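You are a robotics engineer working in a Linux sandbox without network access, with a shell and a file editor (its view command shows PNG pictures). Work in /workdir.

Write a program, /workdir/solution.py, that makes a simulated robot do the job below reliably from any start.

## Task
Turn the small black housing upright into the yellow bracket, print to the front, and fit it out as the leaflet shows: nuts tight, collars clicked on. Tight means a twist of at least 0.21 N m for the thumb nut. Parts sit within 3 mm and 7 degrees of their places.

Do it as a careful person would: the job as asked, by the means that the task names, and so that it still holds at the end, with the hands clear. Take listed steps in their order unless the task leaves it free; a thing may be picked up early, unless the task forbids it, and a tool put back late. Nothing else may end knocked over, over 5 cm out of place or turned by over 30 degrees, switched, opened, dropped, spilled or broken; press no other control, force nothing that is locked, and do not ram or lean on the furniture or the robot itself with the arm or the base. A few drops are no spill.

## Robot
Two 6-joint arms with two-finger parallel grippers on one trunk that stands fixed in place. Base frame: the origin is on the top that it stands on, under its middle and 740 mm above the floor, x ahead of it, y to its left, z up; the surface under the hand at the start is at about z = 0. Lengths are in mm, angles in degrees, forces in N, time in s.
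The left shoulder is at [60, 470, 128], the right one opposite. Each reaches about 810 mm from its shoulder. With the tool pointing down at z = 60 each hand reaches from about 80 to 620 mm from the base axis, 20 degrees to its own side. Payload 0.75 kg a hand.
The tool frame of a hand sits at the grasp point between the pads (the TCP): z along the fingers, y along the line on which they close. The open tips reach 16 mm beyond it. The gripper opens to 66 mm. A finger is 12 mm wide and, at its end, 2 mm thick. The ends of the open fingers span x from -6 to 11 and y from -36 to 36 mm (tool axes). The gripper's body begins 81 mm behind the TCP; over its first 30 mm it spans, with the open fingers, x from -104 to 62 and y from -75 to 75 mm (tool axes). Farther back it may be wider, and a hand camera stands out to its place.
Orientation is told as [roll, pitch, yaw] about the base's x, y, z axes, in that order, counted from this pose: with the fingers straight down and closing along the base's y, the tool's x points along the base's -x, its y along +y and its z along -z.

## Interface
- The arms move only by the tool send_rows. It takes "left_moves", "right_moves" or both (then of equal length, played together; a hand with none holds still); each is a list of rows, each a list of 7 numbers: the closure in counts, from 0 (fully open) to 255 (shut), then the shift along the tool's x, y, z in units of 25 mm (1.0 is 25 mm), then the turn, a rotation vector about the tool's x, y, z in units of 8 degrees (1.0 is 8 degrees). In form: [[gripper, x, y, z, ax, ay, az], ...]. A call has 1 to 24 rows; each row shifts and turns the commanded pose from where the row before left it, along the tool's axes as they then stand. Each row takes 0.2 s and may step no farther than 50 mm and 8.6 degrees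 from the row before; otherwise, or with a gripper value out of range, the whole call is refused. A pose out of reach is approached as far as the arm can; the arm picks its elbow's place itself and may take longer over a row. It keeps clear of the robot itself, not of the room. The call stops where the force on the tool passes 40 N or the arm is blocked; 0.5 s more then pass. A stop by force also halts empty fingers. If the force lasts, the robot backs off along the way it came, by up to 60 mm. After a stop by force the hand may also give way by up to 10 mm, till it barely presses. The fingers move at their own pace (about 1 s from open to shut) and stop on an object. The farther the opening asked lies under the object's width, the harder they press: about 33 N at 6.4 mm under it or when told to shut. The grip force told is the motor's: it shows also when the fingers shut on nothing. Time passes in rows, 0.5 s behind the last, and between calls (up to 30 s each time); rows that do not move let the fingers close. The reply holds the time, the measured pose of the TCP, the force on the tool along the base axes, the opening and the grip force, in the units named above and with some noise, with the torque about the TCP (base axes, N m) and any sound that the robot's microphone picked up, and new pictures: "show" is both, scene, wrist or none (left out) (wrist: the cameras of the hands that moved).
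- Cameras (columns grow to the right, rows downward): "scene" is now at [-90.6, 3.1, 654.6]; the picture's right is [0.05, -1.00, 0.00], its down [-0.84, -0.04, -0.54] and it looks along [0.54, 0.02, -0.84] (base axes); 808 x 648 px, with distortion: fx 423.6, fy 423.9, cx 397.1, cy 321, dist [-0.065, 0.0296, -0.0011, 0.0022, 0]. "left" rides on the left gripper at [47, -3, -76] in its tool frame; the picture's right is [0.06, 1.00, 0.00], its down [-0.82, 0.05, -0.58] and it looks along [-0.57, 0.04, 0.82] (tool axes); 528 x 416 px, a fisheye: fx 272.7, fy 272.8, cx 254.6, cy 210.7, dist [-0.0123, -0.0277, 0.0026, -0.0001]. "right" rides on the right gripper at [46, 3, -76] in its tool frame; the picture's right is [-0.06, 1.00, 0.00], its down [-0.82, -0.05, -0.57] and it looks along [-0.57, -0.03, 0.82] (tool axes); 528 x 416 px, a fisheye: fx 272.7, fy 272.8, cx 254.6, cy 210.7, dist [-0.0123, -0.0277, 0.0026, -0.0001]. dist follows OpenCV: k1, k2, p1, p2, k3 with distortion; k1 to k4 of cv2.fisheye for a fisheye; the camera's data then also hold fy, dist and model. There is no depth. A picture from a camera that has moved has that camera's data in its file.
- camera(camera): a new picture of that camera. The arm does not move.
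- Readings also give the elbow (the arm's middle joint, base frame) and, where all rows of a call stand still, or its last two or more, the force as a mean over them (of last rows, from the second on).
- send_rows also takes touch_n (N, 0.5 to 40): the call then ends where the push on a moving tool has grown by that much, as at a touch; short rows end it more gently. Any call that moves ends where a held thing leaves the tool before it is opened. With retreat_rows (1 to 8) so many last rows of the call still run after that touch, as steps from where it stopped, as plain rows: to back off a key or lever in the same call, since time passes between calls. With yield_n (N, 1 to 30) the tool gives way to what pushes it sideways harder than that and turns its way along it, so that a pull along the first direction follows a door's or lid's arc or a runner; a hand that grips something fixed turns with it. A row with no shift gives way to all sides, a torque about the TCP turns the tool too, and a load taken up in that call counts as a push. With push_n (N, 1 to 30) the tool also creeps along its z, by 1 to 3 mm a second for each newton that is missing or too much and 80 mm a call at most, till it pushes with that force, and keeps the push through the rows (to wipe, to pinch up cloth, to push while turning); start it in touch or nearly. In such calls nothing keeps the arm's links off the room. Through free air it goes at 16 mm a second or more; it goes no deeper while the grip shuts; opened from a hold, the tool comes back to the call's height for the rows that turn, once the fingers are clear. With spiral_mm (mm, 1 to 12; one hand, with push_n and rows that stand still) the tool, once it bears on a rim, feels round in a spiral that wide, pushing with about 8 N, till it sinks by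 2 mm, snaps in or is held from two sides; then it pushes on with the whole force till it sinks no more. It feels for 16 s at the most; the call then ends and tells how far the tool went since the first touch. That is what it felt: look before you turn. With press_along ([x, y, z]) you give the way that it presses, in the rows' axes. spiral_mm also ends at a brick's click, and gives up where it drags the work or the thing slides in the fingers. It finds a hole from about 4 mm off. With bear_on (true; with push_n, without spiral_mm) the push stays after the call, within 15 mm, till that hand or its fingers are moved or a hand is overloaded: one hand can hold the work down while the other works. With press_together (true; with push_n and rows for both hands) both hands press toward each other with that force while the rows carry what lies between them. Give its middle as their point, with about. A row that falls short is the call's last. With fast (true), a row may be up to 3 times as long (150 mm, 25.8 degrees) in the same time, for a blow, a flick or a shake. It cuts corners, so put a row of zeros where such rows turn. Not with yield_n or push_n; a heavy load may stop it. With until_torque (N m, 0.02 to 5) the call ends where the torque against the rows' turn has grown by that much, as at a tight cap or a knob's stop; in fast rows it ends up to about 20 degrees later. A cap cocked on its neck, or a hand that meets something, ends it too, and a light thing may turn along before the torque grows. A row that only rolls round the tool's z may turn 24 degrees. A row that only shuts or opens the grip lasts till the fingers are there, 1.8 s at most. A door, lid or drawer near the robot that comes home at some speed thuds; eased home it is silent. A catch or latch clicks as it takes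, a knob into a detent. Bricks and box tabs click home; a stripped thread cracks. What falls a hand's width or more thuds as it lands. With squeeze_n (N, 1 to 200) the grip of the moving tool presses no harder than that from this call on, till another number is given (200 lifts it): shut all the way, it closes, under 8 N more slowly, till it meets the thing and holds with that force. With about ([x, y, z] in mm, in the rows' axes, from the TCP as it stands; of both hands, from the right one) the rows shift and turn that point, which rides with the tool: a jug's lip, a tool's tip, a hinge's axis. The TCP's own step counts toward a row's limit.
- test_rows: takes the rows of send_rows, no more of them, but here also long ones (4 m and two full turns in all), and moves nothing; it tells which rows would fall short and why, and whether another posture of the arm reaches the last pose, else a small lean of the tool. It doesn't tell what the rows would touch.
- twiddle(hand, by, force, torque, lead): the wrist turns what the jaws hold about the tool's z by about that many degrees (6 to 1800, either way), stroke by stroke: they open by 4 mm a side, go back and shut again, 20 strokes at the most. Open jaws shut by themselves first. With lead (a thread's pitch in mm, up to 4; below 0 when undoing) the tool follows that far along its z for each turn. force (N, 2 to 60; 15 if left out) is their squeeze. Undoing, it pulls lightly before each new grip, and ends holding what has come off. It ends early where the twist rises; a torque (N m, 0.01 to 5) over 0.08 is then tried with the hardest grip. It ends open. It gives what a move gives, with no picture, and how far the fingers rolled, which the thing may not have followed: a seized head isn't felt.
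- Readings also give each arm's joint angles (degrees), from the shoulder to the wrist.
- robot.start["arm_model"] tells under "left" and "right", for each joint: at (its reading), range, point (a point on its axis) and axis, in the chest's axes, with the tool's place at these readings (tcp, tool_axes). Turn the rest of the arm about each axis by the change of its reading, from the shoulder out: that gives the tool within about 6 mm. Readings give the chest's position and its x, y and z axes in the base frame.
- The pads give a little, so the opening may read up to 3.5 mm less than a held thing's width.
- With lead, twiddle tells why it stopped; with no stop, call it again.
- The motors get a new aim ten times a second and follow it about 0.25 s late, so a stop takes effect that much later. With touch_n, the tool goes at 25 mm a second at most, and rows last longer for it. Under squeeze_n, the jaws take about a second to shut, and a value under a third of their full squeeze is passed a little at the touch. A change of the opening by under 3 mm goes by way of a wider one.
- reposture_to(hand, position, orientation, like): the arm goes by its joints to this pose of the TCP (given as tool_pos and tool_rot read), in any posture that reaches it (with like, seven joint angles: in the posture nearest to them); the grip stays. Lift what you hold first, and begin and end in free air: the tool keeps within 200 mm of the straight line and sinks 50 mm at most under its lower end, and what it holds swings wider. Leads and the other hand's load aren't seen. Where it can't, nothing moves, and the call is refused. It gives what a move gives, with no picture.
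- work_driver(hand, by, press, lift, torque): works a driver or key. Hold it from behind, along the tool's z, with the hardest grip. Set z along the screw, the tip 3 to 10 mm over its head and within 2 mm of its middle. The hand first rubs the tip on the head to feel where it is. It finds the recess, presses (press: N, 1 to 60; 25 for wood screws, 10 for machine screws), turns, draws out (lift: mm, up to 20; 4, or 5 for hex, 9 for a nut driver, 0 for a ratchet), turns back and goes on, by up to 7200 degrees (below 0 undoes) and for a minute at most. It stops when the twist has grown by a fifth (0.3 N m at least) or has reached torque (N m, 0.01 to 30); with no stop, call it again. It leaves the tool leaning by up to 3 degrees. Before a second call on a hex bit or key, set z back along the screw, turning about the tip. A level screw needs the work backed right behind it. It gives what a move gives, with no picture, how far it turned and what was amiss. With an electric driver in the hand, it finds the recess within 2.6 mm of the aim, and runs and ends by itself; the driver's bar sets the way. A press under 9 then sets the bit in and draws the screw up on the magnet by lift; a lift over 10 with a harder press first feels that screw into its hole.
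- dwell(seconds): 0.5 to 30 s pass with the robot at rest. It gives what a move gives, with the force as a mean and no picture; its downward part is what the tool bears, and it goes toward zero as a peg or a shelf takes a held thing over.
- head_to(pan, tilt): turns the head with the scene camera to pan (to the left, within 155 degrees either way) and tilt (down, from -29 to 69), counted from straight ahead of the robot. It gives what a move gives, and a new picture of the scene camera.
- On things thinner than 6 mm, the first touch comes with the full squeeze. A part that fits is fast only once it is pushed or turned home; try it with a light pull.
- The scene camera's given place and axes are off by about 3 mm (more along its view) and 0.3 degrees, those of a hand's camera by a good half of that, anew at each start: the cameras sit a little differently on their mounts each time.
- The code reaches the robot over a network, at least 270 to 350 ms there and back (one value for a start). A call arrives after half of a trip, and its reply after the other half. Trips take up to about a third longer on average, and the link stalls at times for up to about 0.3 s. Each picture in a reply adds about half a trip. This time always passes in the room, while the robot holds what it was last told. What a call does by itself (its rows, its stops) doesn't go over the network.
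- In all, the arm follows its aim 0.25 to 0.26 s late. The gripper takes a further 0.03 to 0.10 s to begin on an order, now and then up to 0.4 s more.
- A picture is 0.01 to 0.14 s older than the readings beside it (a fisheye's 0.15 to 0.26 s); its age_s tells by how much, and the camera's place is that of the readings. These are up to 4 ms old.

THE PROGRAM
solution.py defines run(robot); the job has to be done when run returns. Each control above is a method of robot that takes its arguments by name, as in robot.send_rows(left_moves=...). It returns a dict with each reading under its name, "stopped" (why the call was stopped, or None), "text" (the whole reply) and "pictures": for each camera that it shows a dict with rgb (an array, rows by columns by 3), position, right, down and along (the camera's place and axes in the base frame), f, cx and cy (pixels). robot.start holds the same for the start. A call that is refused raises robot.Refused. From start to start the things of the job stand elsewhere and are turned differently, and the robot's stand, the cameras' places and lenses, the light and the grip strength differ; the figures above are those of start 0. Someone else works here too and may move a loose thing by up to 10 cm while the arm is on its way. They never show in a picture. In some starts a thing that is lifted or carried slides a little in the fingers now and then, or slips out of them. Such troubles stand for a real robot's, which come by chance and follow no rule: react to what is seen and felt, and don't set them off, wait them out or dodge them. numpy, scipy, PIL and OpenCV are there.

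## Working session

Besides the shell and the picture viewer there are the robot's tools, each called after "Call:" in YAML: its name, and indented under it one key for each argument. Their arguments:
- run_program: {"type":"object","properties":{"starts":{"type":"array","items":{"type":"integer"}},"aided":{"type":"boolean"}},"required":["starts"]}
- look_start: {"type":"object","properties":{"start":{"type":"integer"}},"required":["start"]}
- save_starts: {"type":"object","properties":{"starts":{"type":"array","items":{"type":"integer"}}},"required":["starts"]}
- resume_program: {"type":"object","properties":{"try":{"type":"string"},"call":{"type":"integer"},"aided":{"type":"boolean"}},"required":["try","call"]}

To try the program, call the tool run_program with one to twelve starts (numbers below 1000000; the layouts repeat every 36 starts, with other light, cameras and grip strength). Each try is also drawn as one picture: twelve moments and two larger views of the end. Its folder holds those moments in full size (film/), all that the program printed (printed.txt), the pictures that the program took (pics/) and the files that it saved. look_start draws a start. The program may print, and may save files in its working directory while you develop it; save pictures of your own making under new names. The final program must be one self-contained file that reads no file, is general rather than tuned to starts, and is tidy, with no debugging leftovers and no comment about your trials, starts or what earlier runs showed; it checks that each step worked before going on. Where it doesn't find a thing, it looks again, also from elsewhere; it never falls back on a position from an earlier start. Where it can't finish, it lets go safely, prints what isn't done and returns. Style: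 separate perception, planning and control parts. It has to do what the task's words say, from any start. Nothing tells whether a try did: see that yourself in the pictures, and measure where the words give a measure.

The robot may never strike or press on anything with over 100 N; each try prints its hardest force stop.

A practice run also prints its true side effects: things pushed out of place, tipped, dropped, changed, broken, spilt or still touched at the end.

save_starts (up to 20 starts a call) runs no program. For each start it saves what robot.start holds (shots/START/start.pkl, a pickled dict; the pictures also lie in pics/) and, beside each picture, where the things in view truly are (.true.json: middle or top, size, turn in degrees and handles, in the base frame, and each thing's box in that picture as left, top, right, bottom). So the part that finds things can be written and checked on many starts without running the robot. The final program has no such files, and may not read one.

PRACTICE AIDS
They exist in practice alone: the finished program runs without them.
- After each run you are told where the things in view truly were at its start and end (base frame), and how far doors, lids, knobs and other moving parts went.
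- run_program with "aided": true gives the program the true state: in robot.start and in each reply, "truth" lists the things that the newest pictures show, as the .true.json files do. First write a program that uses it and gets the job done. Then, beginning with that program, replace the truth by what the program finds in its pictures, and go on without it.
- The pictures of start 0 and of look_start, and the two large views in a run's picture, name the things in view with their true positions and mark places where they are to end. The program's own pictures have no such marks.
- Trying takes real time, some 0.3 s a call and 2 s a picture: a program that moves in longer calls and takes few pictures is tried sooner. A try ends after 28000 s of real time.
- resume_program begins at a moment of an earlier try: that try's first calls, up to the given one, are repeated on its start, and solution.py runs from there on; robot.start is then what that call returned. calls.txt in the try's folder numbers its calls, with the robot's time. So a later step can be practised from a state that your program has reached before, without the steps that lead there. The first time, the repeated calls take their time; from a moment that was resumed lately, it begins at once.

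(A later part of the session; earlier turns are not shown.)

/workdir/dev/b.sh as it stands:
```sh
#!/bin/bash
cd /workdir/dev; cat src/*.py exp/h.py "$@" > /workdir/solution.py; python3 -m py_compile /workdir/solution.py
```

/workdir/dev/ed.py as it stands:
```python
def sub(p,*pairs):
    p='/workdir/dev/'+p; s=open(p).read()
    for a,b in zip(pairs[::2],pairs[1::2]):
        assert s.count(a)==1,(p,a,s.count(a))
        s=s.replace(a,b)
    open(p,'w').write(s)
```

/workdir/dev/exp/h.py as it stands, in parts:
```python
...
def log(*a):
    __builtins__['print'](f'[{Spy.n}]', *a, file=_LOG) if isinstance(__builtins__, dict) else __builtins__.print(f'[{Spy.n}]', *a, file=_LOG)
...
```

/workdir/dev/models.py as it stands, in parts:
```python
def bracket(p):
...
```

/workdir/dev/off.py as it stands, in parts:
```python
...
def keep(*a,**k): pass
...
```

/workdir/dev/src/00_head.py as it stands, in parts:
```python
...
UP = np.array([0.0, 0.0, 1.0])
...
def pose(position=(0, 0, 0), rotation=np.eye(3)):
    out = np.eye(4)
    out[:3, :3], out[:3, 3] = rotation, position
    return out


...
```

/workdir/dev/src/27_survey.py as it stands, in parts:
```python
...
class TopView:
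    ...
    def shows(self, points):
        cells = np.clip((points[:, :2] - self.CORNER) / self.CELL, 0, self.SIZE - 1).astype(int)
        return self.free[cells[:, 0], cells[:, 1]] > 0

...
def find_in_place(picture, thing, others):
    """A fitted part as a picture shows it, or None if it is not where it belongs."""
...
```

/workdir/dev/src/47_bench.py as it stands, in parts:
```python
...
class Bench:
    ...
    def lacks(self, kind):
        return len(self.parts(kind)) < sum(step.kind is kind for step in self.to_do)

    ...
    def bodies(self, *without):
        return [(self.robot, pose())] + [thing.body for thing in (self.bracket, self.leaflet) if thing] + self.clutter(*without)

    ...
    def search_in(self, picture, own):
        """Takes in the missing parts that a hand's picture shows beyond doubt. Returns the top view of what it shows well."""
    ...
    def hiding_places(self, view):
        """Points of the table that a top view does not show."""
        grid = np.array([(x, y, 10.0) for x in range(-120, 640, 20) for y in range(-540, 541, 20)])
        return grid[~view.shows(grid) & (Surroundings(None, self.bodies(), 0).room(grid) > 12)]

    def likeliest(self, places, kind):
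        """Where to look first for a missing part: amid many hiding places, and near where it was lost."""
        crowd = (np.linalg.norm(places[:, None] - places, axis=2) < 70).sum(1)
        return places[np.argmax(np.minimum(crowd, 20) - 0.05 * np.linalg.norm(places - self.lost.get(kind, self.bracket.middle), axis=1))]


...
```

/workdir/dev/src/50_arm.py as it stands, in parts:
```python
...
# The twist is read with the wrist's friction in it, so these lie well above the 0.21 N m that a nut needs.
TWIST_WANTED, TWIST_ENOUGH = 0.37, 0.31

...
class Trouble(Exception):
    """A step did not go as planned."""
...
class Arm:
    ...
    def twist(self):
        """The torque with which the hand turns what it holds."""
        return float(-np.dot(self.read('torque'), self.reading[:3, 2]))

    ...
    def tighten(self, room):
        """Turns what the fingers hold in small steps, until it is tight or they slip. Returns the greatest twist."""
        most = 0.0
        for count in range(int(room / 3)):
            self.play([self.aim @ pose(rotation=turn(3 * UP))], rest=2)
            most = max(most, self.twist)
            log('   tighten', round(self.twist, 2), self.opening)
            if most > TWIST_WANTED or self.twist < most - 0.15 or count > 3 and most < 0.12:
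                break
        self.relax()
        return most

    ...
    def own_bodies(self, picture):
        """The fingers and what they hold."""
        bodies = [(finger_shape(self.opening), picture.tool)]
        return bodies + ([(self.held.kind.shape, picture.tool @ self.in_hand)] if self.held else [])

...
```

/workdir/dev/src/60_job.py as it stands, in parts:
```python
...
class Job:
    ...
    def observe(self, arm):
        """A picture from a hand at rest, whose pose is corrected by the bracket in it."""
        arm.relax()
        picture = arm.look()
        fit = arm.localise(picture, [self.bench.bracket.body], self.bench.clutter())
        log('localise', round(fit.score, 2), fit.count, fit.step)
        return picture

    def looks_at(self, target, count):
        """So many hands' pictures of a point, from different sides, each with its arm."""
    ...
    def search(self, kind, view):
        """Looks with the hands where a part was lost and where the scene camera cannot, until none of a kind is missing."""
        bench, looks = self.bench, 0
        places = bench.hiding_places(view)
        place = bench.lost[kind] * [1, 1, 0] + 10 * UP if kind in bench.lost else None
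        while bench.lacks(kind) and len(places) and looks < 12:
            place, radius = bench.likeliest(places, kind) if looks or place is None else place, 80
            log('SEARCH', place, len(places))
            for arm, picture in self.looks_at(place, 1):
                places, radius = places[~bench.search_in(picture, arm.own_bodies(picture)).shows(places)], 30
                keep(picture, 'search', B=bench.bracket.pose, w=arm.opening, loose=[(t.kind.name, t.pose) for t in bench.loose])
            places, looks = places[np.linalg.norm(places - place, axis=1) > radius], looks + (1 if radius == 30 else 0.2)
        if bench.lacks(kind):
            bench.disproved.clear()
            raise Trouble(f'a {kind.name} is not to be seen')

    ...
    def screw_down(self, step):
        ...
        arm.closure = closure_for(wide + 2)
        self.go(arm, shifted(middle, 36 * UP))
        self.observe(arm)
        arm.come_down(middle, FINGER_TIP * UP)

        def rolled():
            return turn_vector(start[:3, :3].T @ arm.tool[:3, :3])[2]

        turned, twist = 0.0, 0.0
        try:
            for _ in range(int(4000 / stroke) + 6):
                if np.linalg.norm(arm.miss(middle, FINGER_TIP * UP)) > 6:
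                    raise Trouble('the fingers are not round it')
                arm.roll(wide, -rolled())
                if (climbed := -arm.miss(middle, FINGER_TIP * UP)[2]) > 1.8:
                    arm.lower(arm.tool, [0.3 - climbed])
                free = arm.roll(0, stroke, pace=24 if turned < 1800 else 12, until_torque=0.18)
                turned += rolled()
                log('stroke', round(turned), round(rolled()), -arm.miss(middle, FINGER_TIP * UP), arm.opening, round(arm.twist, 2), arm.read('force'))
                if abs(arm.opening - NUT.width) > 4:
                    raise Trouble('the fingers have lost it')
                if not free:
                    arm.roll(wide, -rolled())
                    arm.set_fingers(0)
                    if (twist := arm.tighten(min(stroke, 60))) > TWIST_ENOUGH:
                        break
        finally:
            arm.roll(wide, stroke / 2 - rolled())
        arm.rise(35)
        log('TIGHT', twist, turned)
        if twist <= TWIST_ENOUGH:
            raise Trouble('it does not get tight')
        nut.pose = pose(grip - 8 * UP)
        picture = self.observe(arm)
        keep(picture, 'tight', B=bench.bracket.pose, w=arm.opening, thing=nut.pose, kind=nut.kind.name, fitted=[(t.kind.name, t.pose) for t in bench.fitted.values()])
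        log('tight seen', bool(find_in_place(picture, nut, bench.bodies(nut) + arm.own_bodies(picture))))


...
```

```bash
cd /workdir/dev; cat src/40_plan.py src/45_choose.py
```

```text
# ======================================================================================
# Planning: reach, clearance and routes
# ======================================================================================

DOWN = np.diag([-1.0, 1.0, -1.0])


def tool_rotation(yaw, pitch=0.0, roll=0.0):
    """A negative pitch leans the wrist toward the camera's side."""
    return Rotation.from_euler('xyz', [roll, pitch, yaw], degrees=True).as_matrix() @ DOWN


def tool_angles(tool):
    """Yaw, pitch and roll of a tool pose."""
    return Rotation.from_matrix(tool[:3, :3] @ DOWN).as_euler('xyz', degrees=True)[::-1]


@dataclass
class Posture:
    joints: np.ndarray
    points: np.ndarray  # a point on each joint's axis
    axes: np.ndarray
    slack: float        # distance from the nearest limit of reach, in mm or degrees
    tool: np.ndarray

    def bent(self, angles):
        """The tool's pose after each joint has turned on by its angle."""
        tool = self.tool
        for point, axis, angle in zip(self.points[::-1], self.axes[::-1], angles[::-1]):
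            tool = nudge(np.r_[0, 0, 0, angle * axis], point) @ tool
        return tool


class Linkage:
    """Kinematics of one arm: a turntable, a shoulder, an elbow and a three-axis wrist."""

    def __init__(self, model, chest):
        points = np.array(model['point']) + chest
        self.shoulder = points[1]
        self.upper = np.linalg.norm(points[3] - points[1])
        self.fore = np.linalg.norm(points[5] - points[3])
        self.hand = np.linalg.norm(np.array(model['tcp']) + chest - points[5])
        self.crank = angle_between(points[3] - points[1], UP) - model['at'][1]
        self.limits = np.array(model['range'], float)[[0, 1, 3, 4, 5, 6]]
        self.limits[4, 0] = 8.0

    def posture(self, tool):
        wrist = tool[:3, 3] - self.hand * tool[:3, 2]
        span = wrist - self.shoulder
        length = np.linalg.norm(span)
        spare = self.upper + self.fore - 4 - length
        length = np.clip(length, 50, self.upper + self.fore - 0.1)
        at_shoulder = np.degrees(np.arccos((self.upper ** 2 + length ** 2 - self.fore ** 2) / (2 * self.upper * length)))
        at_elbow = np.degrees(np.arccos((self.upper ** 2 + self.fore ** 2 - length ** 2) / (2 * self.upper * self.fore)))
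        lean = angle_between(span, UP) - at_shoulder
        table = turn([0, 0, heading(span)])
        elbow = self.shoulder + table @ turn([0, lean, 0]) @ UP * self.upper
        forearm = table @ turn([0, lean + 90 - at_elbow, 0])
        z, y = forearm.T @ tool[:3, 2], forearm.T @ tool[:3, 1]
        roll, bend = np.degrees(np.arctan2(z[1], -z[2])), np.degrees(np.arccos(np.clip(z[0], -1, 1)))
        y = turn([0, -bend, 0]) @ turn([-roll, 0, 0]) @ y
        joints = np.array([heading(span), lean - self.crank, 180 - at_elbow + self.crank, roll, bend, heading(y[1:])])
        x, y, z = carry(tool, [-6, 0, -71]) - self.shoulder * [1, 1, 0]
        off_foot = np.linalg.norm([x, y, max(0, z - 62)]) - 170  # the robot keeps its gripper this far from the arm's foot
        slack = min(spare, off_foot, np.hypot(*span[:2]) / 2 - 45, *(joints - self.limits[:, 0]), *(self.limits[:, 1] - joints))
        axes = [UP, table[:, 1], table[:, 1], forearm[:, 0], forearm @ turn([roll, 0, 0])[:, 1], tool[:3, 2]]
        return Posture(joints, np.array([self.shoulder, self.shoulder, elbow, wrist, wrist, wrist]), np.array(axes), slack, tool)


def gripper_spheres(opening):
    """Rows of x, y, z and radius in the tool frame that cover the gripper."""
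    spheres = [(47, 0, -76, 14), (0, 0, -135, 38), (0, 0, -168, 38), (0, 0, -200, 38)]
    spheres += [(x, y, z, 12) for x in (-92, -66) for y in (-11, 11) for z in (-93, -115)]
    spheres += [(x * (1 - abs(y) / 150), y, -93, 12) for x in (-22, 22) for y in (-63, -42, -21, 0, 21, 42, 63)]
    for z, x0, x1, y0, y1 in ((15, -2, 8, 1, 2), (0, -8, 11, 2, 9), (-15, -14, 14, 3, 16), (-30, -19, 17, 4, 23),
                              (-45, -25, 20, 6, 30), (-65, -25, 25, 7, 36)):
        spheres += [(x, s * (opening / 2 + y), z, 0) for s in (-1, 1) for x in (x0, (x0 + x1) / 2, x1) for y in (y0, y1)]
    spheres = np.array(spheres, float)
    spheres[:, 3] += np.clip((FINGER_TIP - spheres[:, 2]) / 25, 0.1, 4)  # the farther from the tips, the less is known
    return spheres


class Surroundings:
    """What one arm has to keep clear of, with the gripper as it is and with what it holds."""

    def __init__(self, linkage, bodies, opening, load=None):
        self.linkage = linkage
        self.solids = [(solid, inverse(frame), carry(frame, solid.centre)) for shape, frame in bodies for solid in shape.solids
                       if np.ptp(solid.corners, axis=0).min() > 1]
        self.spheres = gripper_spheres(opening)
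        if load is not None:
            shape, frame = load
            points = carry(frame, shape.points[::max(1, len(shape.points) // 120)])
            self.spheres = np.vstack([self.spheres, np.c_[points, np.zeros(len(points))]])

    def clearance(self, tool, posture=None, enough=40.0, table=True):
        """Distance of the arm from everything, up to `enough`."""
        _, shoulder, elbow, wrist = (posture or self.linkage.posture(tool)).points[:4]
        share = np.linspace(0, 1, 9)[:, None]
        points = np.vstack([carry(tool, self.spheres[:, :3]), wrist + share * (elbow - wrist), elbow + share[:6] * (shoulder - elbow)])
        radii = np.r_[self.spheres[:, 3], np.full(15, 36.0)]
        heights = points[:, 2] - radii
        least = min(enough, heights.min() if table else heights[radii > 2].min())
        for solid, frame, centre in self.solids:
            near = np.linalg.norm(points - centre, axis=1) - radii < solid.radius + least
            if near.any():
                least = min(least, (solid.distance(carry(frame, points[near])) - radii[near]).min())
        return least

    def room(self, points):
        """Distance of each point from everything."""
        return np.min([solid.distance(carry(frame, points)) for solid, frame, _ in self.solids], 0)

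    def lowest(self, tool):
        return (carry(tool, self.spheres[:, :3])[:, 2] - self.spheres[:, 3]).min()

    def passable(self, path, margins):
        """Whether the arm can follow the poses, and keep the margin that goes with each."""
        postures = []
        for tool, margin in zip(path, margins):
            posture = self.linkage.posture(tool)
            if posture.slack < -1 and np.isfinite(margin) or postures and np.abs(posture.joints - postures[-1].joints).max() > 45:
                return False
            postures.append(posture)
        order = np.argsort(np.abs(np.arange(len(path)) - len(path) / 2))
        return all(self.clearance(path[i], postures[i], margins[i] + 1) >= margins[i] for i in order)


def leg(start, goal, way=0, step=35.0):
    """Poses along a straight line, without the first; `way` adds a full turn of yaw."""
    begin = tool_angles(start)
    change = wrapped(tool_angles(goal) - begin) + [360 * way, 0, 0]
    shift = goal[:3, 3] - start[:3, 3]
    count = int(max(1, np.ceil(np.linalg.norm(shift) / step), np.ceil(np.linalg.norm(change) / 7)))
    return [pose(start[:3, 3] + t * shift, tool_rotation(*(begin + t * change))) for t in np.arange(1, count + 1) / count]


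def plan_route(surroundings, start, goal):
    """The shortest clear route that rises, crosses (in a bow if need be) and sinks; None if there is none.

    It rather crosses above the height of the loose parts, for they may have been moved.
    """
    ends = [surroundings.clearance(start), surroundings.clearance(goal)]
    here, there = start[:3, 3], goal[:3, 3]
    inward = unit(surroundings.linkage.shoulder * [1, 1, 0] - (here + there) / 2 * [1, 1, 0])
    aside = np.cross(UP, unit((there - here) * [1, 1, 0]))
    long_way = -int(np.sign(wrapped(tool_angles(goal)[0] - tool_angles(start)[0])))
    heights = (0, 20, 45, 80, 120, 170, 230)
    low = [60 - surroundings.lowest(end) if np.linalg.norm((there - here)[:2]) > 40 else 0 for end in (start, goal)]
    options = [(rise + sink + 3 * max(0, low[0] - rise) + 3 * max(0, low[1] - sink) + 1.5 * np.linalg.norm(bow) + 200 * abs(way)
                + 0.2 * abs(here[2] + rise - there[2] - sink), rise, sink, bow, way)
               for rise, sink in itertools.product(heights, repeat=2)
               for bow in (np.zeros(3), 80 * inward, 90 * aside, -90 * aside, 180 * aside, -180 * aside)
               for way in (0, long_way)]
    options.sort(key=lambda option: option[0])
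    for margin in (20.0, 8.0):
        ups = {rise: leg(start, shifted(start, rise * UP)) if rise else [] for rise in heights}
        downs = {sink: leg(shifted(goal, sink * UP), goal, step=25.0) if sink else [] for sink in heights}
        ups = {rise: up for rise, up in ups.items() if surroundings.passable(up, [min(margin, ends[0] - 2)] * len(up))}
        downs = {sink: down for sink, down in downs.items() if surroundings.passable(down, [min(margin, ends[1] - 2)] * len(down))}
        for _, rise, sink, bow, way in options:
            if rise not in ups or sink not in downs:
                continue
            top = shifted(start, rise * UP)
            across = leg(top, shifted(goal, sink * UP), way, 20.0 if bow.any() else 35.0)
            across = [shifted(tool, bow * np.sin(np.pi * (n + 1) / len(across))) for n, tool in enumerate(across)]
            margins = [min(margin, *(clear - 2 + 0.25 * np.linalg.norm(tool[:3, 3] - end) for clear, end in zip(ends, (here, there))))
                       for tool in across]
            if surroundings.passable([top] + across, [-np.inf] + margins):
                return ups[rise] + across + downs[sink]
    return None


def pointing(target, yaw, pitch, point=TIP):
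    """The tool pose that brings a point of the tool frame to a target."""
    rotation = tool_rotation(yaw, pitch)
    return pose(np.asarray(target) - rotation @ point, rotation)


def leaning(tool, pivot, toward, angle):
    return nudge(np.r_[0, 0, 0, angle * np.cross(UP, toward)], pivot) @ tool


# Pitches of a grasp in the thing's frame, each with the effort that it costs.
ANY_PITCH = {0: 0, -12: 0.5, 12: 1, 22: 3, -22: 3.5, 32: 6, -32: 8, 42: 12, -42: 14, -50: 20}
FITTING_PITCH = {0: 0, 12: 0.5, -12: 1.5, 22: 3, 32: 6, -22: 9, -32: 24}  # the flatter the camera looks, the worse it aims
TURNING_PITCH = {-48: 0, 48: 2, -40: 2, 40: 4, -55: 4, 55: 4}
HEAD_DOWN_PITCH = {180 - pitch: effort for pitch, effort in TURNING_PITCH.items()}


def grasps(kind, frame, pitches):
    """The ways to grip a thing in a pose with the fingers level: their effort, their yaw and the tool's pose in its frame."""
    yaws = range(0, 360, 15) if Thing(kind, frame).spins_freely else (90, 270) if abs(frame[2, 1]) > 0.7 else (0, 180)
    for (pitch, effort), yaw in itertools.product(pitches.items(), yaws):
        grip, tip = np.array(kind.grip, float), TIP
        if kind.round and pitches in (TURNING_PITCH, HEAD_DOWN_PITCH):
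            grip[2], tip = max(grip[2], 9) if pitches is TURNING_PITCH else kind.height - 9, TIP - 4 * UP
        yield effort, yaw, pointing(grip, yaw, pitch, tip)


@dataclass
class Transfer:
    side: str
    grasp: np.ndarray  # the tool's pose in the thing's frame
    goal: np.ndarray   # the thing's pose at the end
    effort: float


def total_effort(plan):
    return sum(transfer.effort + 8 for transfer in plan)


class Chooser:
    """Picks the arm and the grasp that take a thing from one pose to another, shunning tool poses that have failed."""

    def __init__(self, linkages, bodies, kind, failed=()):
        self.kind, self.failed = kind, failed
        self.around = {(side, extra): Surroundings(linkage, bodies, min(FULL_OPENING, kind.width + extra))
                       for side, linkage in linkages.items() for extra in (8, 18)}
        self.known = {}

    def effort(self, side, tool, lift=None):
        """How awkward it is to come down to a tool pose, to pick up or, by `lift`, to put down; infinite if it cannot be done."""
        key = (side, lift, *np.round(tool[:3].ravel(), 1))
            self.known[key] = self._effort(self.around[side, 8 if lift else 18], tool, lift or 45)
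            if not lift and self.known[key] > 25:
                self.known[key] = min(self.known[key], 15 + self._effort(self.around[side, 8], tool, 45))
            for step in (difference(tool, failed) for hand, failed in self.failed if hand == side):
                self.known[key] += 30 * np.exp(-np.sum((step / [25, 25, 100, 20, 20, 35]) ** 2))

    @staticmethod
    def _effort(around, tool, lift):
        tools = [tool, shifted(tool, lift * UP)]
        postures = [around.linkage.posture(each) for each in tools]
        slack = min(posture.slack for posture in postures)
        if slack < 4 or tool[2, 2] > -0.55:
            return np.inf
        clear = min(around.clearance(each, posture, 14, table=False) for each, posture in zip(tools, postures))
        if clear < 0:
            return np.inf
        *_, roll, bend, twist = np.abs(postures[0].joints)
        return 30 / (clear + 1) + 0.4 * max(0, 25 - slack) + 0.03 * roll + 0.02 * twist + 0.4 * max(0, 35 - bend)

    def best(self, start, goal, pitches, lift):
        """The easiest transfer, or None."""
        spins = range(0, 360, 15) if Thing(self.kind, goal).spins_freely else (0,)
        best = Transfer('', pose(), goal, np.inf)
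        for side, (base, yaw, grasp) in itertools.product(('left', 'right'), grasps(self.kind, start, pitches)):
            if base < best.effort and (effort := base + self.effort(side, start @ grasp)) < best.effort:
                for end in (goal @ pose(rotation=turn((spin - yaw * self.kind.round) * UP)) for spin in spins):
                    if (total := effort + self.effort(side, end @ grasp, lift)) < best.effort:
                        best = Transfer(side, grasp, end, total)
        return best if best.side else None

    def easiest(self, frame, pitches, lift=None):
        """The least effort of getting at a thing in a pose, and the arm for it."""
        return min((base + self.effort(side, frame @ grasp, lift), side)
                   for side in ('left', 'right') for base, _, grasp in grasps(self.kind, frame, pitches))

    def spots(self, ends, sides):
        """Free places on the table, the handiest first for a way between two ends and for the arms that serve them."""
        grid = np.array([(x, y, 12.0) for x in range(30, 500, 20) for y in range(-400, 401, 20)])
        around = self.around[sides[0], 8]
        room, headroom = around.room(grid) - self.kind.radius, around.room(grid + 108 * UP)
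        cost = 0.3 * np.maximum(0, 50 - room) + 0.15 * np.maximum(0, 120 - headroom)
        cost += 0.01 * sum(np.linalg.norm(grid - end[:3, 3], axis=1) for end in ends)
        for side, easy in zip(sides, (540, 480)):
            reach = np.linalg.norm(grid[:, :2] - self.around[side, 8].linkage.shoulder[:2], axis=1)
            cost += 0.1 * np.maximum(0, reach - easy) + 0.1 * np.maximum(0, 270 - reach)
        cost[room < 18] = np.inf
        for _ in range(12):
            if np.isfinite(cost.min()):
                best = grid[np.argmin(cost)]
                cost[np.linalg.norm(grid - best, axis=1) < 45] = np.inf
                yield best

    def stops(self, spot, rest):
        """The poses in which the thing can rest on a spot."""
        thing = Thing(self.kind, self.kind.resting(rest, spot))
        return [thing.pose] if thing.spins_freely else [thing.turned(yaw).pose for yaw in range(0, 360, 30)]

    def plan(self, start, goal, pitches, lift):
        """The first transfers toward the goal: one if that does, else two with a stop on the table. Empty if there are none.

        A thing that lies is stood up at the stop; one that stands on its head is laid on its side first.
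        """
        upright, head_down = start[2, 2] > 0.9, start[2, 2] < -0.9
        direct = self.best(start, goal, pitches, lift) if upright else None
        if direct and direct.effort < 28:
            return [direct]
        plans = [[direct]] if direct else []
        first_pitches = ANY_PITCH if upright else HEAD_DOWN_PITCH if head_down else TURNING_PITCH
        efforts, sides = zip(self.easiest(start, first_pitches), self.easiest(goal, pitches, lift))
        for spot in self.spots((start, goal), sides) if np.isfinite(efforts).all() else ():
            for stop in self.stops(spot, LYING if head_down else STANDING):
                second = self.best(stop, pose(spot * [1, 1, 0]), TURNING_PITCH, 30) if head_down else self.best(stop, goal, pitches, lift)
                if first := second and self.best(start, stop, first_pitches, 30):
                    plans.append([first, second])
            if len(plans) > 2:
                break
        return min(plans, key=total_effort, default=[])

    def ways_down(self, side, tool, in_hand):
        """Poses on the table in which a hand can leave what it holds."""
        for rest in self.kind.rests:
            for spot in self.spots([tool], (side, side)):
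                thing = Thing(self.kind, self.kind.resting(rest, spot))
                effort, yaw = min((self.effort(side, thing.turned(yaw).pose @ inverse(in_hand), 30), yaw) for yaw in range(0, 360, 15))
                if np.isfinite(effort):
                    yield thing.turned(yaw).pose


def plan_strokes(surroundings, grip, outward):
    """The tool pose from which the last joint can turn a nut farthest, and by how much.

    The hand leans `outward` where the housing leaves too little room.
    """
    options = []
    for lean in (0, 3, 5, 7):
        tools = [leaning(pointing(grip, yaw, 0, FINGER_TIP * UP), grip, outward, lean) for yaw in range(360, 0, -6)]
        postures = [surroundings.linkage.posture(tool) for tool in tools]
        free = [posture.slack > 3 and surroundings.clearance(tool, posture, 5) > 2 for tool, posture in zip(tools, postures)]
        for first in np.flatnonzero(free):
            count = 0
            while count < 28 and free[(first + count + 1) % 60]:
                count += 1
            middle = postures[first].joints[5] + 3 * count
            options.append((6 * count - 5 * lean - 0.01 * abs(middle), first, tools[first], 6.0 * count))
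    return max(options, key=lambda option: option[:2])[2:] if options else (None, 0.0)
```

```bash
cd /workdir/dev; cat > /tmp/e.py <<'EOF'
from ed import sub
sub('src/50_arm.py',
"TWIST_WANTED, TWIST_ENOUGH = 0.37, 0.31", "TWIST_WANTED, TWIST_ENOUGH = 0.41, 0.32",
'''        """Turns what the fingers hold in small steps, until it is tight or they slip. Returns the greatest twist."""''',
'''        """Turns what the fingers hold in small steps, on over its knurls, until it is tight. Returns the greatest twist."""''',
"if most > TWIST_WANTED or self.twist < most - 0.15 or count > 3 and most < 0.12:", "if most > TWIST_WANTED or count > 3 and most < 0.12:")
sub('src/60_job.py',
'''        turned, twist = 0.0, 0.0
''', '''        turned, twists = 0.0, [0.0]
''',
'''                    if (twist := arm.tighten(min(stroke, 60))) > TWIST_ENOUGH:
                        break
''', '''                    twists.append(arm.tighten(min(stroke, 42)))
                    if twists[-1] > TWIST_WANTED or sum(twist > TWIST_ENOUGH for twist in twists) > 1:
                        break
''',
'''        log('TIGHT', twist, turned)
        if twist <= TWIST_ENOUGH:
            raise Trouble('it does not get tight')
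        nut.pose = pose(grip - 8 * UP)
        picture = self.observe(arm)
        keep(picture, 'tight', B=bench.bracket.pose, w=arm.opening, thing=nut.pose, kind=nut.kind.name, fitted=[(t.kind.name, t.pose) for t in bench.fitted.values()])
        log('tight seen', bool(find_in_place(picture, nut, bench.bodies(nut) + arm.own_bodies(picture))))
''', '''        log('TIGHT', max(twists), turned)
        if max(twists) <= TWIST_ENOUGH:
            raise Trouble('it does not get tight')
        nut.pose = pose(grip - 8 * UP)
        picture = self.observe(arm)
        keep(picture, 'tight', B=bench.bracket.pose, w=arm.opening, thing=nut.pose, kind=nut.kind.name, fitted=[(t.kind.name, t.pose) for t in bench.fitted.values()])
        log('tight seen', bool(find_in_place(picture, nut, bench.bodies(nut) + arm.own_bodies(picture))))
''',
'''        bench, looks = self.bench, 0
        places = bench.hiding_places(view)
        place = bench.lost[kind] * [1, 1, 0] + 10 * UP if kind in bench.lost else None
        while bench.lacks(kind) and len(places) and looks < 12:
            place, radius = bench.likeliest(places, kind) if looks or place is None else place, 80
            log('SEARCH', place, len(places))
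            for arm, picture in self.looks_at(place, 1):
                places, radius = places[~bench.search_in(picture, arm.own_bodies(picture)).shows(places)], 30
                keep(picture, 'search', B=bench.bracket.pose, w=arm.opening, loose=[(t.kind.name, t.pose) for t in bench.loose])
            places, looks = places[np.linalg.norm(places - place, axis=1) > radius], looks + (1 if radius == 30 else 0.2)
''', '''        bench = self.bench
        places = bench.hiding_places(view)
        first = [bench.lost[kind] * [1, 1, 0] + 10 * UP] if kind in bench.lost else []
        for _ in range(24):
            if not bench.lacks(kind) or not len(places):
                break
            place = first.pop() if first else bench.likeliest(places, kind)
            log('SEARCH', place, len(places))
            if look := next(self.looks_at(place, 1), None):
                arm, picture = look
                places = places[~bench.search_in(picture, arm.own_bodies(picture)).shows(places)]
                keep(picture, 'search', B=bench.bracket.pose, w=arm.opening, loose=[(t.kind.name, t.pose) for t in bench.loose])
            places = places[np.linalg.norm(places - place, axis=1) > (30 if look else 80)]
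''')
EOF
python3 /tmp/e.py; ./b.sh /dev/null; grep -h "tight seen" ../runs/025*/log.txt
```

```text
[265] tight seen True
[398] tight seen True
[266] tight seen True
[393] tight seen True
[250] tight seen True
[387] tight seen TrueTraceback (most recent call last):
  File "/tmp/e.py", line 1, in <module>
    from ed import sub
ModuleNotFoundError: No module named 'ed'
```

```bash
cd /workdir/dev; cat >> /tmp/e.py <<'EOF'
sub('src/60_job.py',
'''        nut.pose = pose(grip - 8 * UP)
        picture = self.observe(arm)
        keep(picture, 'tight', B=bench.bracket.pose, w=arm.opening, thing=nut.pose, kind=nut.kind.name, fitted=[(t.kind.name, t.pose) for t in bench.fitted.values()])
        log('tight seen', bool(find_in_place(picture, nut, bench.bodies(nut) + arm.own_bodies(picture))))
''', '''        nut.pose = pose(grip - 8 * UP)
        looks = itertools.chain([(arm, self.observe(arm))], self.looks_at(nut.middle, 3))
        if not any(find_in_place(picture, nut, bench.bodies(nut) + arm.own_bodies(picture)) for arm, picture in looks):
            raise Trouble('it is not seen down on its clamp')
''')
EOF
PYTHONPATH=. python3 /tmp/e.py; ./b.sh /dev/null
```

```text
(no output)
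```

Call:
run_program:
  starts: [134,111,76,77]

```text
start 134: the program ran to its end; ended at 425 s after 105 calls; force stops 0; side effects: none; picture: runs/027_start134/film.png
truly, at the start (base frame, mm): small black housing middle [109.0, 273.0, 19.0], turned -74.0 degrees; green spring middle [257.0, -78.0, 23.0], turned 164.0 degrees; white slider middle [299.0, 66.0, 7.0], turned -87.0 degrees; toe clamp middle [-84.0, -270.0, 6.0], turned -50.0 degrees; grey hose spout middle [273.0, -28.0, 25.0], turned -34.0 degrees; grey hose spout middle [250.0, -320.0, 25.0], turned 9.0 degrees; thumb nut middle [169.0, -207.0, 8.0], turned -95.0 degrees; orange collar middle [228.0, -215.0, 10.0], turned 70.0 degrees; thumb nut middle [119.0, -352.0, 8.0], turned -56.0 degrees; orange collar middle [342.0, -318.0, 10.0], turned 101.0 degrees; leaflet middle [467.0, 4.0, 133.0], turned -88.0 degrees
truly, at the end (base frame, mm): small black housing middle [46.0, 290.0, 19.0], turned -77.0 degrees; green spring middle [257.0, -78.0, 23.0], turned 164.0 degrees; white slider middle [299.0, 66.0, 7.0], turned -87.0 degrees; toe clamp middle [-84.0, -270.0, 6.0], turned -50.0 degrees; grey hose spout middle [273.0, -28.0, 25.0], turned -34.0 degrees; toe clamp middle [-91.0, -22.0, 6.0], turned 45.0 degrees; grey hose spout middle [250.0, -320.0, 25.0], turned 9.0 degrees; thumb nut middle [169.0, -207.0, 8.0], turned -95.0 degrees; orange collar middle [228.0, -215.0, 10.0], turned 70.0 degrees; thumb nut middle [119.0, -352.0, 8.0], turned -56.0 degrees; orange collar middle [342.0, -318.0, 10.0], turned 101.0 degrees
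Could not fit the housing: the housing is not where it was.
Could not fit the housing: no housing can be reached.
Could not fit the housing: no housing can be reached.
Could not fit the housing: the housing is not where it was.
Could not fit the housing: the housing is not where it was.
Could not fit the housing: no housing can be reached.
Could not fit the housing: no housing can be reached.
Not done: fit the housing, fit the right toe clamp, fit the left toe clamp, fit the right thumb nut, tighten the right thumb nut, fit the left thumb nut, tighten the left thumb nut, fit the spring, fit the slider, fit the short spout, fit the tall spout, fit the short collar, fit the tall collar.

start 111: the program ran to its end; ended at 1504 s after 778 calls; force stops 0; side effects: none; picture: runs/027_start111/film.png
truly, at the start (base frame, mm): small black housing middle [247.0, 251.0, 19.0], turned -81.0 degrees; green spring middle [389.0, 38.0, 23.0], turned -15.0 degrees; white slider middle [182.0, -74.0, 7.0], turned 171.0 degrees; toe clamp middle [5.0, -102.0, 6.0], turned -51.0 degrees; grey hose spout middle [400.0, -310.0, 25.0], turned 180.0 degrees; toe clamp middle [387.0, -13.0, 6.0], turned 16.0 degrees; grey hose spout middle [88.0, -81.0, 25.0], turned 84.0 degrees; thumb nut middle [264.0, -223.0, 8.0], turned -111.0 degrees; orange collar middle [327.0, -221.0, 10.0], turned -70.0 degrees; thumb nut middle [219.0, -311.0, 8.0], turned -104.0 degrees; orange collar middle [286.0, -384.0, 10.0], turned -116.0 degrees
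truly, at the end (base frame, mm): small black housing middle [256.0, 1.0, 99.0], turned -90.0 degrees; green spring middle [257.0, 30.0, 135.0], turned -13.0 degrees; white slider middle [255.0, 31.0, 164.0], turned -83.0 degrees; toe clamp middle [256.0, -86.0, 66.0], turned -90.0 degrees; grey hose spout middle [255.0, 31.0, 197.0], turned 29.0 degrees; toe clamp middle [255.0, 87.0, 66.0], turned 91.0 degrees; grey hose spout middle [256.0, -29.0, 142.0], turned 38.0 degrees; thumb nut middle [255.0, 105.0, 80.0], turned -54.0 degrees; orange collar middle [256.0, -29.0, 129.0], turned -55.0 degrees; thumb nut middle [255.0, -105.0, 80.0], turned -106.0 degrees; orange collar middle [256.0, 31.0, 184.0], turned 155.0 degrees
Could not fit the housing: the housing is not where it was.
Could not fit the short spout: there is no clear route.
The cable guide is assembled.

start 76: the program ran to its end; ended at 1448 s after 749 calls; force stops 0; side effects: none; picture: runs/027_start76/film.png
truly, at the start (base frame, mm): small black housing middle [92.0, 253.0, 19.0], turned -80.0 degrees; green spring middle [199.0, 387.0, 23.0], turned 82.0 degrees; white slider middle [293.0, 314.0, 7.0], turned 140.0 degrees; toe clamp middle [22.0, -115.0, 6.0], turned -79.0 degrees; grey hose spout middle [185.0, -193.0, 25.0], turned -103.0 degrees; toe clamp middle [224.0, 16.0, 6.0], turned -94.0 degrees; grey hose spout middle [271.0, -260.0, 25.0], turned 89.0 degrees; thumb nut middle [41.0, -314.0, 8.0], turned -175.0 degrees; orange collar middle [120.0, -335.0, 10.0], turned -125.0 degrees; thumb nut middle [186.0, -269.0, 8.0], turned -83.0 degrees; orange collar middle [201.0, -367.0, 10.0], turned -94.0 degrees
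truly, at the end (base frame, mm): small black housing middle [156.0, 1.0, 99.0], turned -90.0 degrees; green spring middle [156.0, 31.0, 135.0], turned -66.0 degrees; white slider middle [155.0, 31.0, 164.0], turned 95.0 degrees; toe clamp middle [155.0, -86.0, 66.0], turned -90.0 degrees; grey hose spout middle [155.0, -29.0, 142.0], turned -92.0 degrees; toe clamp middle [156.0, 86.0, 66.0], turned 90.0 degrees; grey hose spout middle [155.0, 30.0, 197.0], turned 90.0 degrees; thumb nut middle [155.0, 105.0, 80.0], turned -12.0 degrees; orange collar middle [156.0, 31.0, 184.0], turned 130.0 degrees; thumb nut middle [155.0, -105.0, 80.0], turned -161.0 degrees; orange collar middle [156.0, -29.0, 129.0], turned -169.0 degrees
The cable guide is assembled.

start 77: the program ran to its end; ended at 1334 s after 733 calls; force stops 0; side effects: none; picture: runs/027_start77/film.png
truly, at the start (base frame, mm): small black housing middle [336.0, 330.0, 19.0], turned -91.0 degrees; green spring middle [366.0, 218.0, 23.0], turned 133.0 degrees; white slider middle [189.0, 217.0, 7.0], turned 46.0 degrees; toe clamp middle [475.0, -18.0, 6.0], turned 157.0 degrees; grey hose spout middle [198.0, -62.0, 25.0], turned -71.0 degrees; toe clamp middle [465.0, -145.0, 6.0], turned -165.0 degrees; grey hose spout middle [511.0, 73.0, 25.0], turned -91.0 degrees; thumb nut middle [189.0, -309.0, 8.0], turned -108.0 degrees; orange collar middle [298.0, -281.0, 10.0], turned -92.0 degrees; thumb nut middle [244.0, -169.0, 8.0], turned -94.0 degrees; orange collar middle [529.0, -297.0, 10.0], turned -106.0 degrees; leaflet middle [644.0, 15.0, 133.0], turned -90.0 degrees
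truly, at the end (base frame, mm): small black housing middle [306.0, 51.0, 99.0], turned -90.0 degrees; toe clamp middle [304.0, 138.0, 66.0], turned 90.0 degrees; grey hose spout middle [306.0, 21.0, 142.0], turned -86.0 degrees; toe clamp middle [305.0, -36.0, 66.0], turned -90.0 degrees; grey hose spout middle [306.0, 80.0, 197.0], turned -112.0 degrees; thumb nut middle [305.0, 155.0, 80.0], turned -76.0 degrees; orange collar middle [306.0, 81.0, 184.0], turned 103.0 degrees; thumb nut middle [305.0, -55.0, 80.0], turned -137.0 degrees; orange collar middle [306.0, 21.0, 129.0], turned -60.0 degrees
Could not tighten the right thumb nut: the fingers are not round it.
Could not tighten the right thumb nut: the fingers have lost it.
Could not fit the left thumb nut: the thumb nut has slipped out of the fingers.
The cable guide is assembled.
```

```bash
cd /workdir/dev; cat lg.sh; ./lg.sh ../runs/027_start134 0 200 'lower|patch' 220 | head -90
```

```text
#!/bin/bash
# lg.sh run from to : compact log
awk -v a=$2 -v b=$3 '{n=substr($1,2)+0; if (n>=a && n<=b) print}' /workdir/runs/$1/log.txt | grep -v -E "${4:-XXXX}" | sed -E 's/array\(//g; s/\)//g; s/  +/ /g; s/([0-9]\.[0-9])[0-9]{3,}/\1/g; s/\[ /[/g' | cut -c1-${5:-200}
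[0] TASK find the bracket t 0.0 cpu 1
[4] SURVEY ousing[109. 272.]L collar[341. -319.] collar[227. -216.] mb nut[169. -209.] mb nut[117. -353.] spring[256. -79.] clamp[-85. -271.] spout[273. -29.] spout[250. -322.] slider[302. 64.] [374.5 0.3]
[4] TASK calibrate the left arm t 9.5 cpu 8
[7] calibrate left [48.6 -2. -79.1] 1.0 282 [-2.9 6.2 0.6 -0.9 3.8 2.5]
[10] calibrate left [48.7 -2.2 -79.2] 0.97 258 [0.3 0.1 -3.7 0.1 0.7 -0.1]
[13] calibrate left [48.7 -2.2 -79.2] 0.97 209 [1.6 0.6 0.1 -0.2 -0.2 0.4]
[16] calibrate left [48.7 -2.2 -79.2] 0.98 364 [0.4 0.5 1.7 -0.2 -0.1 0. ]
[16] TASK calibrate the right arm t 32.2 cpu 10
[20] calibrate right [48.1 3.9 -79.5] 1.0 302 [2. -0.5 -1.8 -1. -0.4 0.8]
[23] calibrate right [48.1 3.9 -79.5] 0.98 251 [2.3 -0.4 -0.4 0.1 0.3 0.1]
[26] calibrate right [48.1 3.9 -79.6] 0.88 205 [-0.9 0. 0.5 0.3 -0.1 0.3]
[29] calibrate right [48.1 4. -79.6] 0.95 367 [0.2 -0. 1.3 -0.2 -0.1 -0.1]
[29] TASK take stock t 58.7 cpu 14
[31] SURVEY ousing[109. 272.]L collar[342. -319.] collar[228. -216.] mb nut[169. -207.] mb nut[117. -353.] spring[257. -79.] clamp[-85. -271.] spout[274. -29.] spout[250. -322.] slider[302. 66.] [374.5 1.8]
[31] SEARCH [-60. -20. 10.] 179
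[35] localise 0.87 77 [-1.7 -2.1 0.1 0.1 0. 0.6]
[35] SEARCH [-60. 40. 10.] 156
[41] localise 1.0 49 [0.5 0.2 0.2 0.1 -0.2 -0.2]
[41] silhouettes [0.0]
[41] edges []
[41] SEARCH [600. 0. 10.] 138
[41] SEARCH [60. -20. 10.] 115
[46] localise 0.95 108 [1. -0.5 0. -0.1 0.1 0.3]
[46] SEARCH [580. 180. 10.] 114
[46] SEARCH [-100. 80. 10.] 89
[51] localise 1.0 40 [-2.8 0.2 0.3 0.4 -0.3 -0.1]
[51] SEARCH [580. -220. 10.] 79
[56] localise 0.0 0 [0. 0. 0. 0. 0. 0.]
[56] SEARCH [60. 20. 10.] 54
[60] localise 0.96 115 [0.9 0.5 -0.9 0.3 0. -0.2]
[60] SEARCH [-20. -60. 10.] 53
[65] localise 1.0 62 [0.9 0.8 -0.1 -0.1 0.1 -0.1]
[65] SEARCH [280. -80. 10.] 50
[69] localise 1.0 103 [-0.3 -0.5 0.2 0.1 -0.2 -0.1]
[69] SEARCH [320. 80. 10.] 47
[73] localise 0.96 67 [-0.3 0.6 0.1 -0.1 -0. 0.2]
[73] silhouettes [0.66]
[73] edges [(0.0, 0, [0., 0., 0., 0., 0., 0.]]
[73] SEARCH [-60. -100. 10.] 45
[77] localise 0.7 45 [-0. 0.5 0.5 -0.2 -0.2 0.3]
[77] silhouettes [0.89]
[77] edges [(0.9, 155, [-0.1, 0.1, -0.3, -0.1, -0.1, -1.6]]
[77] TASK fit the housing t 212.1 cpu 34
[79] SURVEY ousing[109. 272.]L collar[341. -319.] collar[227. -216.] mb nut[169. -209.] mb nut[117. -353.] spring[256. -79.] clamp[-85. -271.] spout[273. -29.] spout[250. -322.] slider[302. 64.] clamp[-94. -23.] [374.5 0
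[79] PLAN housing [25.5 246.9 18.7] [('left', [0., -48., 0.], [230., 260., 0.], 12, ('left', [0., -10., 0.], [153.9, -1.2, 12. ], 8]
[82] localise 0.83 71 [0.3 1.2 0.1 -0.1 0.3 0.3]
[82] edges [(0.07, 281, [-1.7, 4. , 0.1, 0. , -0. , -0.6]]
[82] TROUBLE fit the housing the housing is not where it was
[86] SURVEY ousing[46. 289.]L collar[342. -319.] collar[228. -216.] mb nut[169. -209.] mb nut[117. -353.] spring[257. -79.] clamp[-85. -271.] spout[273. -29.] spout[250. -322.] slider[302. 66.] clamp[-94. -23.] [374.5 1.
[86] TROUBLE fit the housing no housing can be reached
[87] SURVEY ousing[36. 309.]L collar[341. -319.] collar[227. -216.] mb nut[169. -209.] mb nut[117. -353.] spring[257. -79.] clamp[-85. -271.] spout[273. -29.] spout[250. -322.] slider[302. 64.] clamp[-94. -23.] [374.5 0.
[87] TROUBLE fit the housing no housing can be reached
[88] SURVEY ousing[27. 284.]L collar[341. -319.] collar[227. -216.] mb nut[169. -209.] mb nut[117. -353.] spring[256. -79.] clamp[-85. -271.] spout[273. -29.] spout[250. -322.] slider[302. 64.] clamp[67. 286.] [374.5 0.3
[88] PLAN housing [-50.9 251.7 73.1] [('left', [90., 55., 0.], [230., 260., 0.], 22, ('left', [180., -10., 0.], [153.9, -1.2, 12. ], 7]
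[92] localise 1.0 23 [0.9 0.1 -0.8 0.2 -0.1 0.2]
[92] edges [(0.12, 187, [-0.8, 6.4, -0.2, -0. , -0. , -1.8]]
[92] TROUBLE fit the housing the housing is not where it was
[97] SURVEY ousing[10. 263.] collar[341. -319.] collar[227. -216.] mb nut[169. -209.] mb nut[117. -353.] spring[257. -79.] clamp[-85. -271.] spout[273. -29.] spout[250. -322.] slider[302. 64.] clamp[67. 286.] [374.5 0.3]
[97] PLAN housing [10.5 263.3 0. ] [('left', [0., -10., 0.], [153.9, -1.2, 12. ], 6]
[100] localise 0.96 191 [0.5 -1. 0.2 0.1 -0.1 0.2]
[100] edges [(0.07, 313, [7.8, 10.6, -0.3, -0. , 0. , 1.2]]
[100] TROUBLE fit the housing the housing is not where it was
[104] SURVEY ousing[43. 304.]L collar[342. -319.] collar[228. -216.] mb nut[169. -209.] mb nut[117. -353.] spring[257. -79.] clamp[-85. -271.] spout[273. -29.] spout[250. -322.] slider[302. 66.] clamp[-4. 252.] [374.5 1.
[104] TROUBLE fit the housing no housing can be reached
[105] SURVEY ousing[46. 289.]L collar[341. -319.] collar[227. -216.] mb nut[169. -209.] mb nut[117. -353.] spring[256. -79.] clamp[-85. -271.] spout[273. -29.] spout[250. -322.] slider[302. 64.] clamp[-4. 252.] [374.5 0.
[105] TROUBLE fit the housing no housing can be reached
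[105] END cpu 424
```

View /workdir/runs/027_start134/film.png

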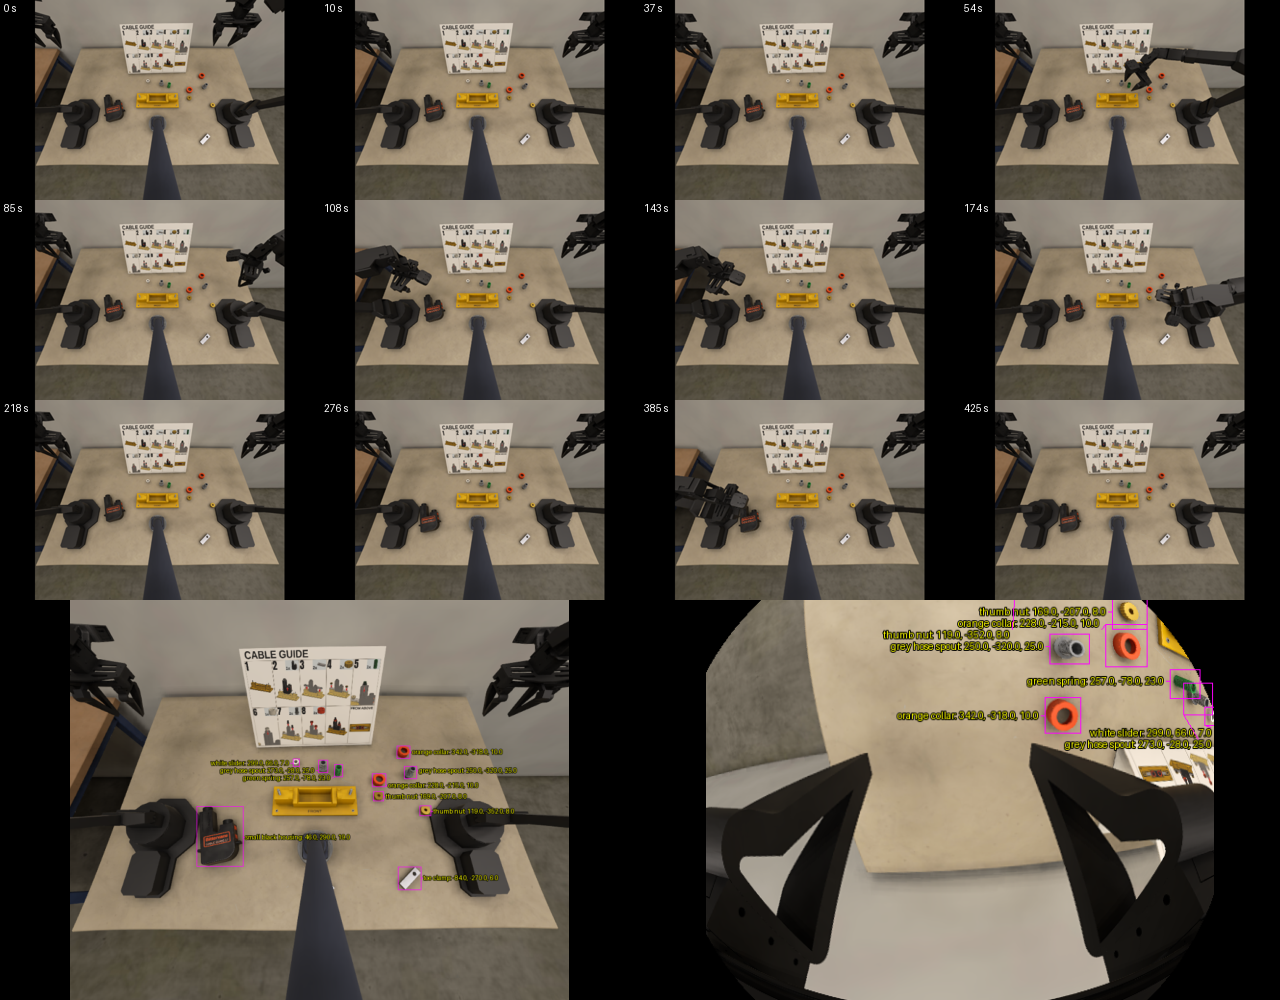

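```bash
cd /workdir/runs; cat > /workdir/dev/tw.sh <<'EOF'
#!/bin/bash
cd /workdir/runs; for d in "$@"; do echo -n $d; grep -E "strokes|tighten [0-9-]|TIGHT|stroke " $d/log.txt | awk '/strokes/{printf "\n  %s %s:", $3,$4; k=0} /stroke /{k++} /tighten [0-9-]/{if (k) printf " [%d]", k; k=0; printf " %s", $3} /TIGHT/{printf " => %s %s", substr($3,1,4), substr($4,1,4)}'; echo; done
EOF
chmod +x ../dev/tw.sh; ../dev/tw.sh 027_start111 027_start76 027_start77; grep -n -E "TROUBLE|NOT IN|!" 027_start{111,76,77}/log.txt | grep -v "torque against\|snap" | cut -c1-190
```

```text
027_start111
  right 168.0: [13] 0.24 0.31 0.27 0.16 0.2 0.18 0.26 0.34 0.26 0.5 => 0.49 2182
  left 78.0: [29] 0.18 0.2 0.11 0.08 0.08 0.14 0.19 0.29 0.33 0.37 0.41 0.42 => 0.41 2243
027_start76
  right 168.0: [14] 0.09 0.23 0.32 0.33 0.36 0.33 0.27 0.25 0.18 0.12 0.12 0.23 0.25 0.27 [1] 0.14 0.19 0.18 0.25 0.25 0.25 0.25 0.23 0.18 0.21 0.31 0.56 => 0.56 2253
  left 66.0: [36] 0.2 0.29 0.29 0.25 0.24 0.23 0.2 0.15 0.13 0.12 0.23 0.33 0.43 => 0.42 2364
027_start77
  right 168.0: [14] 0.15 0.09 0.18 0.19 0.18 0.27 0.32 0.3 0.35 0.09 0.35 0.22 0.29 0.27
  right 168.0: [1] 0.08 0.13 0.2 0.22 0.21 0.32 0.32 0.34 0.34 0.31 0.25 0.24 0.31 0.3
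  right 168.0: [1] 0.3 0.27 0.25 0.2 0.15 0.14 0.11 0.25 0.33 0.4 0.27 0.3 0.24 0.22 [1] 0.38 0.32 0.28 0.22 0.18 0.17 0.15 0.14 0.27 0.31 0.35 0.28 0.3 0.22 => 0.40 2.89
  left 84.0: [27] 0.28 0.26 0.22 0.25 0.15 0.14 0.08 0.09 0.22 0.29 0.37 0.27 0.28 0.27 [1] 0.23 0.32 0.35 0.26 0.24 0.22 0.16 0.1 0.05 0.2 0.3 0.38 0.26 0.27 => 0.38 2206
027_start111/log.txt:36:[34] TROUBLE fit the housing the housing is not where it was
027_start111/log.txt:225:[243]     ! stopped in row 16 (right hand): the torque grew by the amount asked; the commanded pose is now the measured one
027_start111/log.txt:320:[377]     ! stopped in row 7 (left hand): the torque grew by the amount asked; the commanded pose is now the measured one
027_start111/log.txt:440:[514] NOT IN short spout
027_start111/log.txt:509:[587] NOT IN short spout
027_start111/log.txt:512:[591] TROUBLE fit the short spout there is no clear route
027_start76/log.txt:230:[259]     ! stopped in row 8 (right hand): the torque grew by the amount asked; the commanded pose is now the measured one
027_start76/log.txt:246:[278]     ! stopped in row 4 (right hand): the torque grew by the amount asked; the commanded pose is now the measured one
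027_start76/log.txt:348:[427]     ! stopped in row 7 (left hand): the torque grew by the amount asked; the commanded pose is now the measured one
027_start76/log.txt:405:[496] NOT IN spring
027_start77/log.txt:226:[221]     ! stopped in row 4 (right hand): the torque grew by the amount asked; the commanded pose is now the measured one
027_start77/log.txt:242:[239] TROUBLE tighten the right thumb nut the fingers are not round it
027_start77/log.txt:248:[251]     ! stopped in row 3 (right hand): the torque grew by the amount asked; the commanded pose is now the measured one
027_start77/log.txt:264:[270]     ! stopped in row 4 (right hand): the torque grew by the amount asked; the commanded pose is now the measured one
027_start77/log.txt:266:[271] TROUBLE tighten the right thumb nut the fingers have lost it
027_start77/log.txt:272:[283]     ! stopped in row 3 (right hand): the torque grew by the amount asked; the commanded pose is now the measured one
027_start77/log.txt:288:[302]     ! stopped in row 3 (right hand): the torque grew by the amount asked; the commanded pose is now the measured one
027_start77/log.txt:335:[355]     ! stopped in row 8 (left hand): the held thing left the tool; the commanded pose is now the measured one
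027_start77/log.txt:336:[355] TROUBLE fit the left thumb nut the thumb nut has slipped out of the fingers
027_start77/log.txt:401:[449]     ! stopped in row 4 (left hand): the torque grew by the amount asked; the commanded pose is now the measured one
027_start77/log.txt:417:[468]     ! stopped in row 3 (left hand): the torque grew by the amount asked; the commanded pose is now the measured one
```

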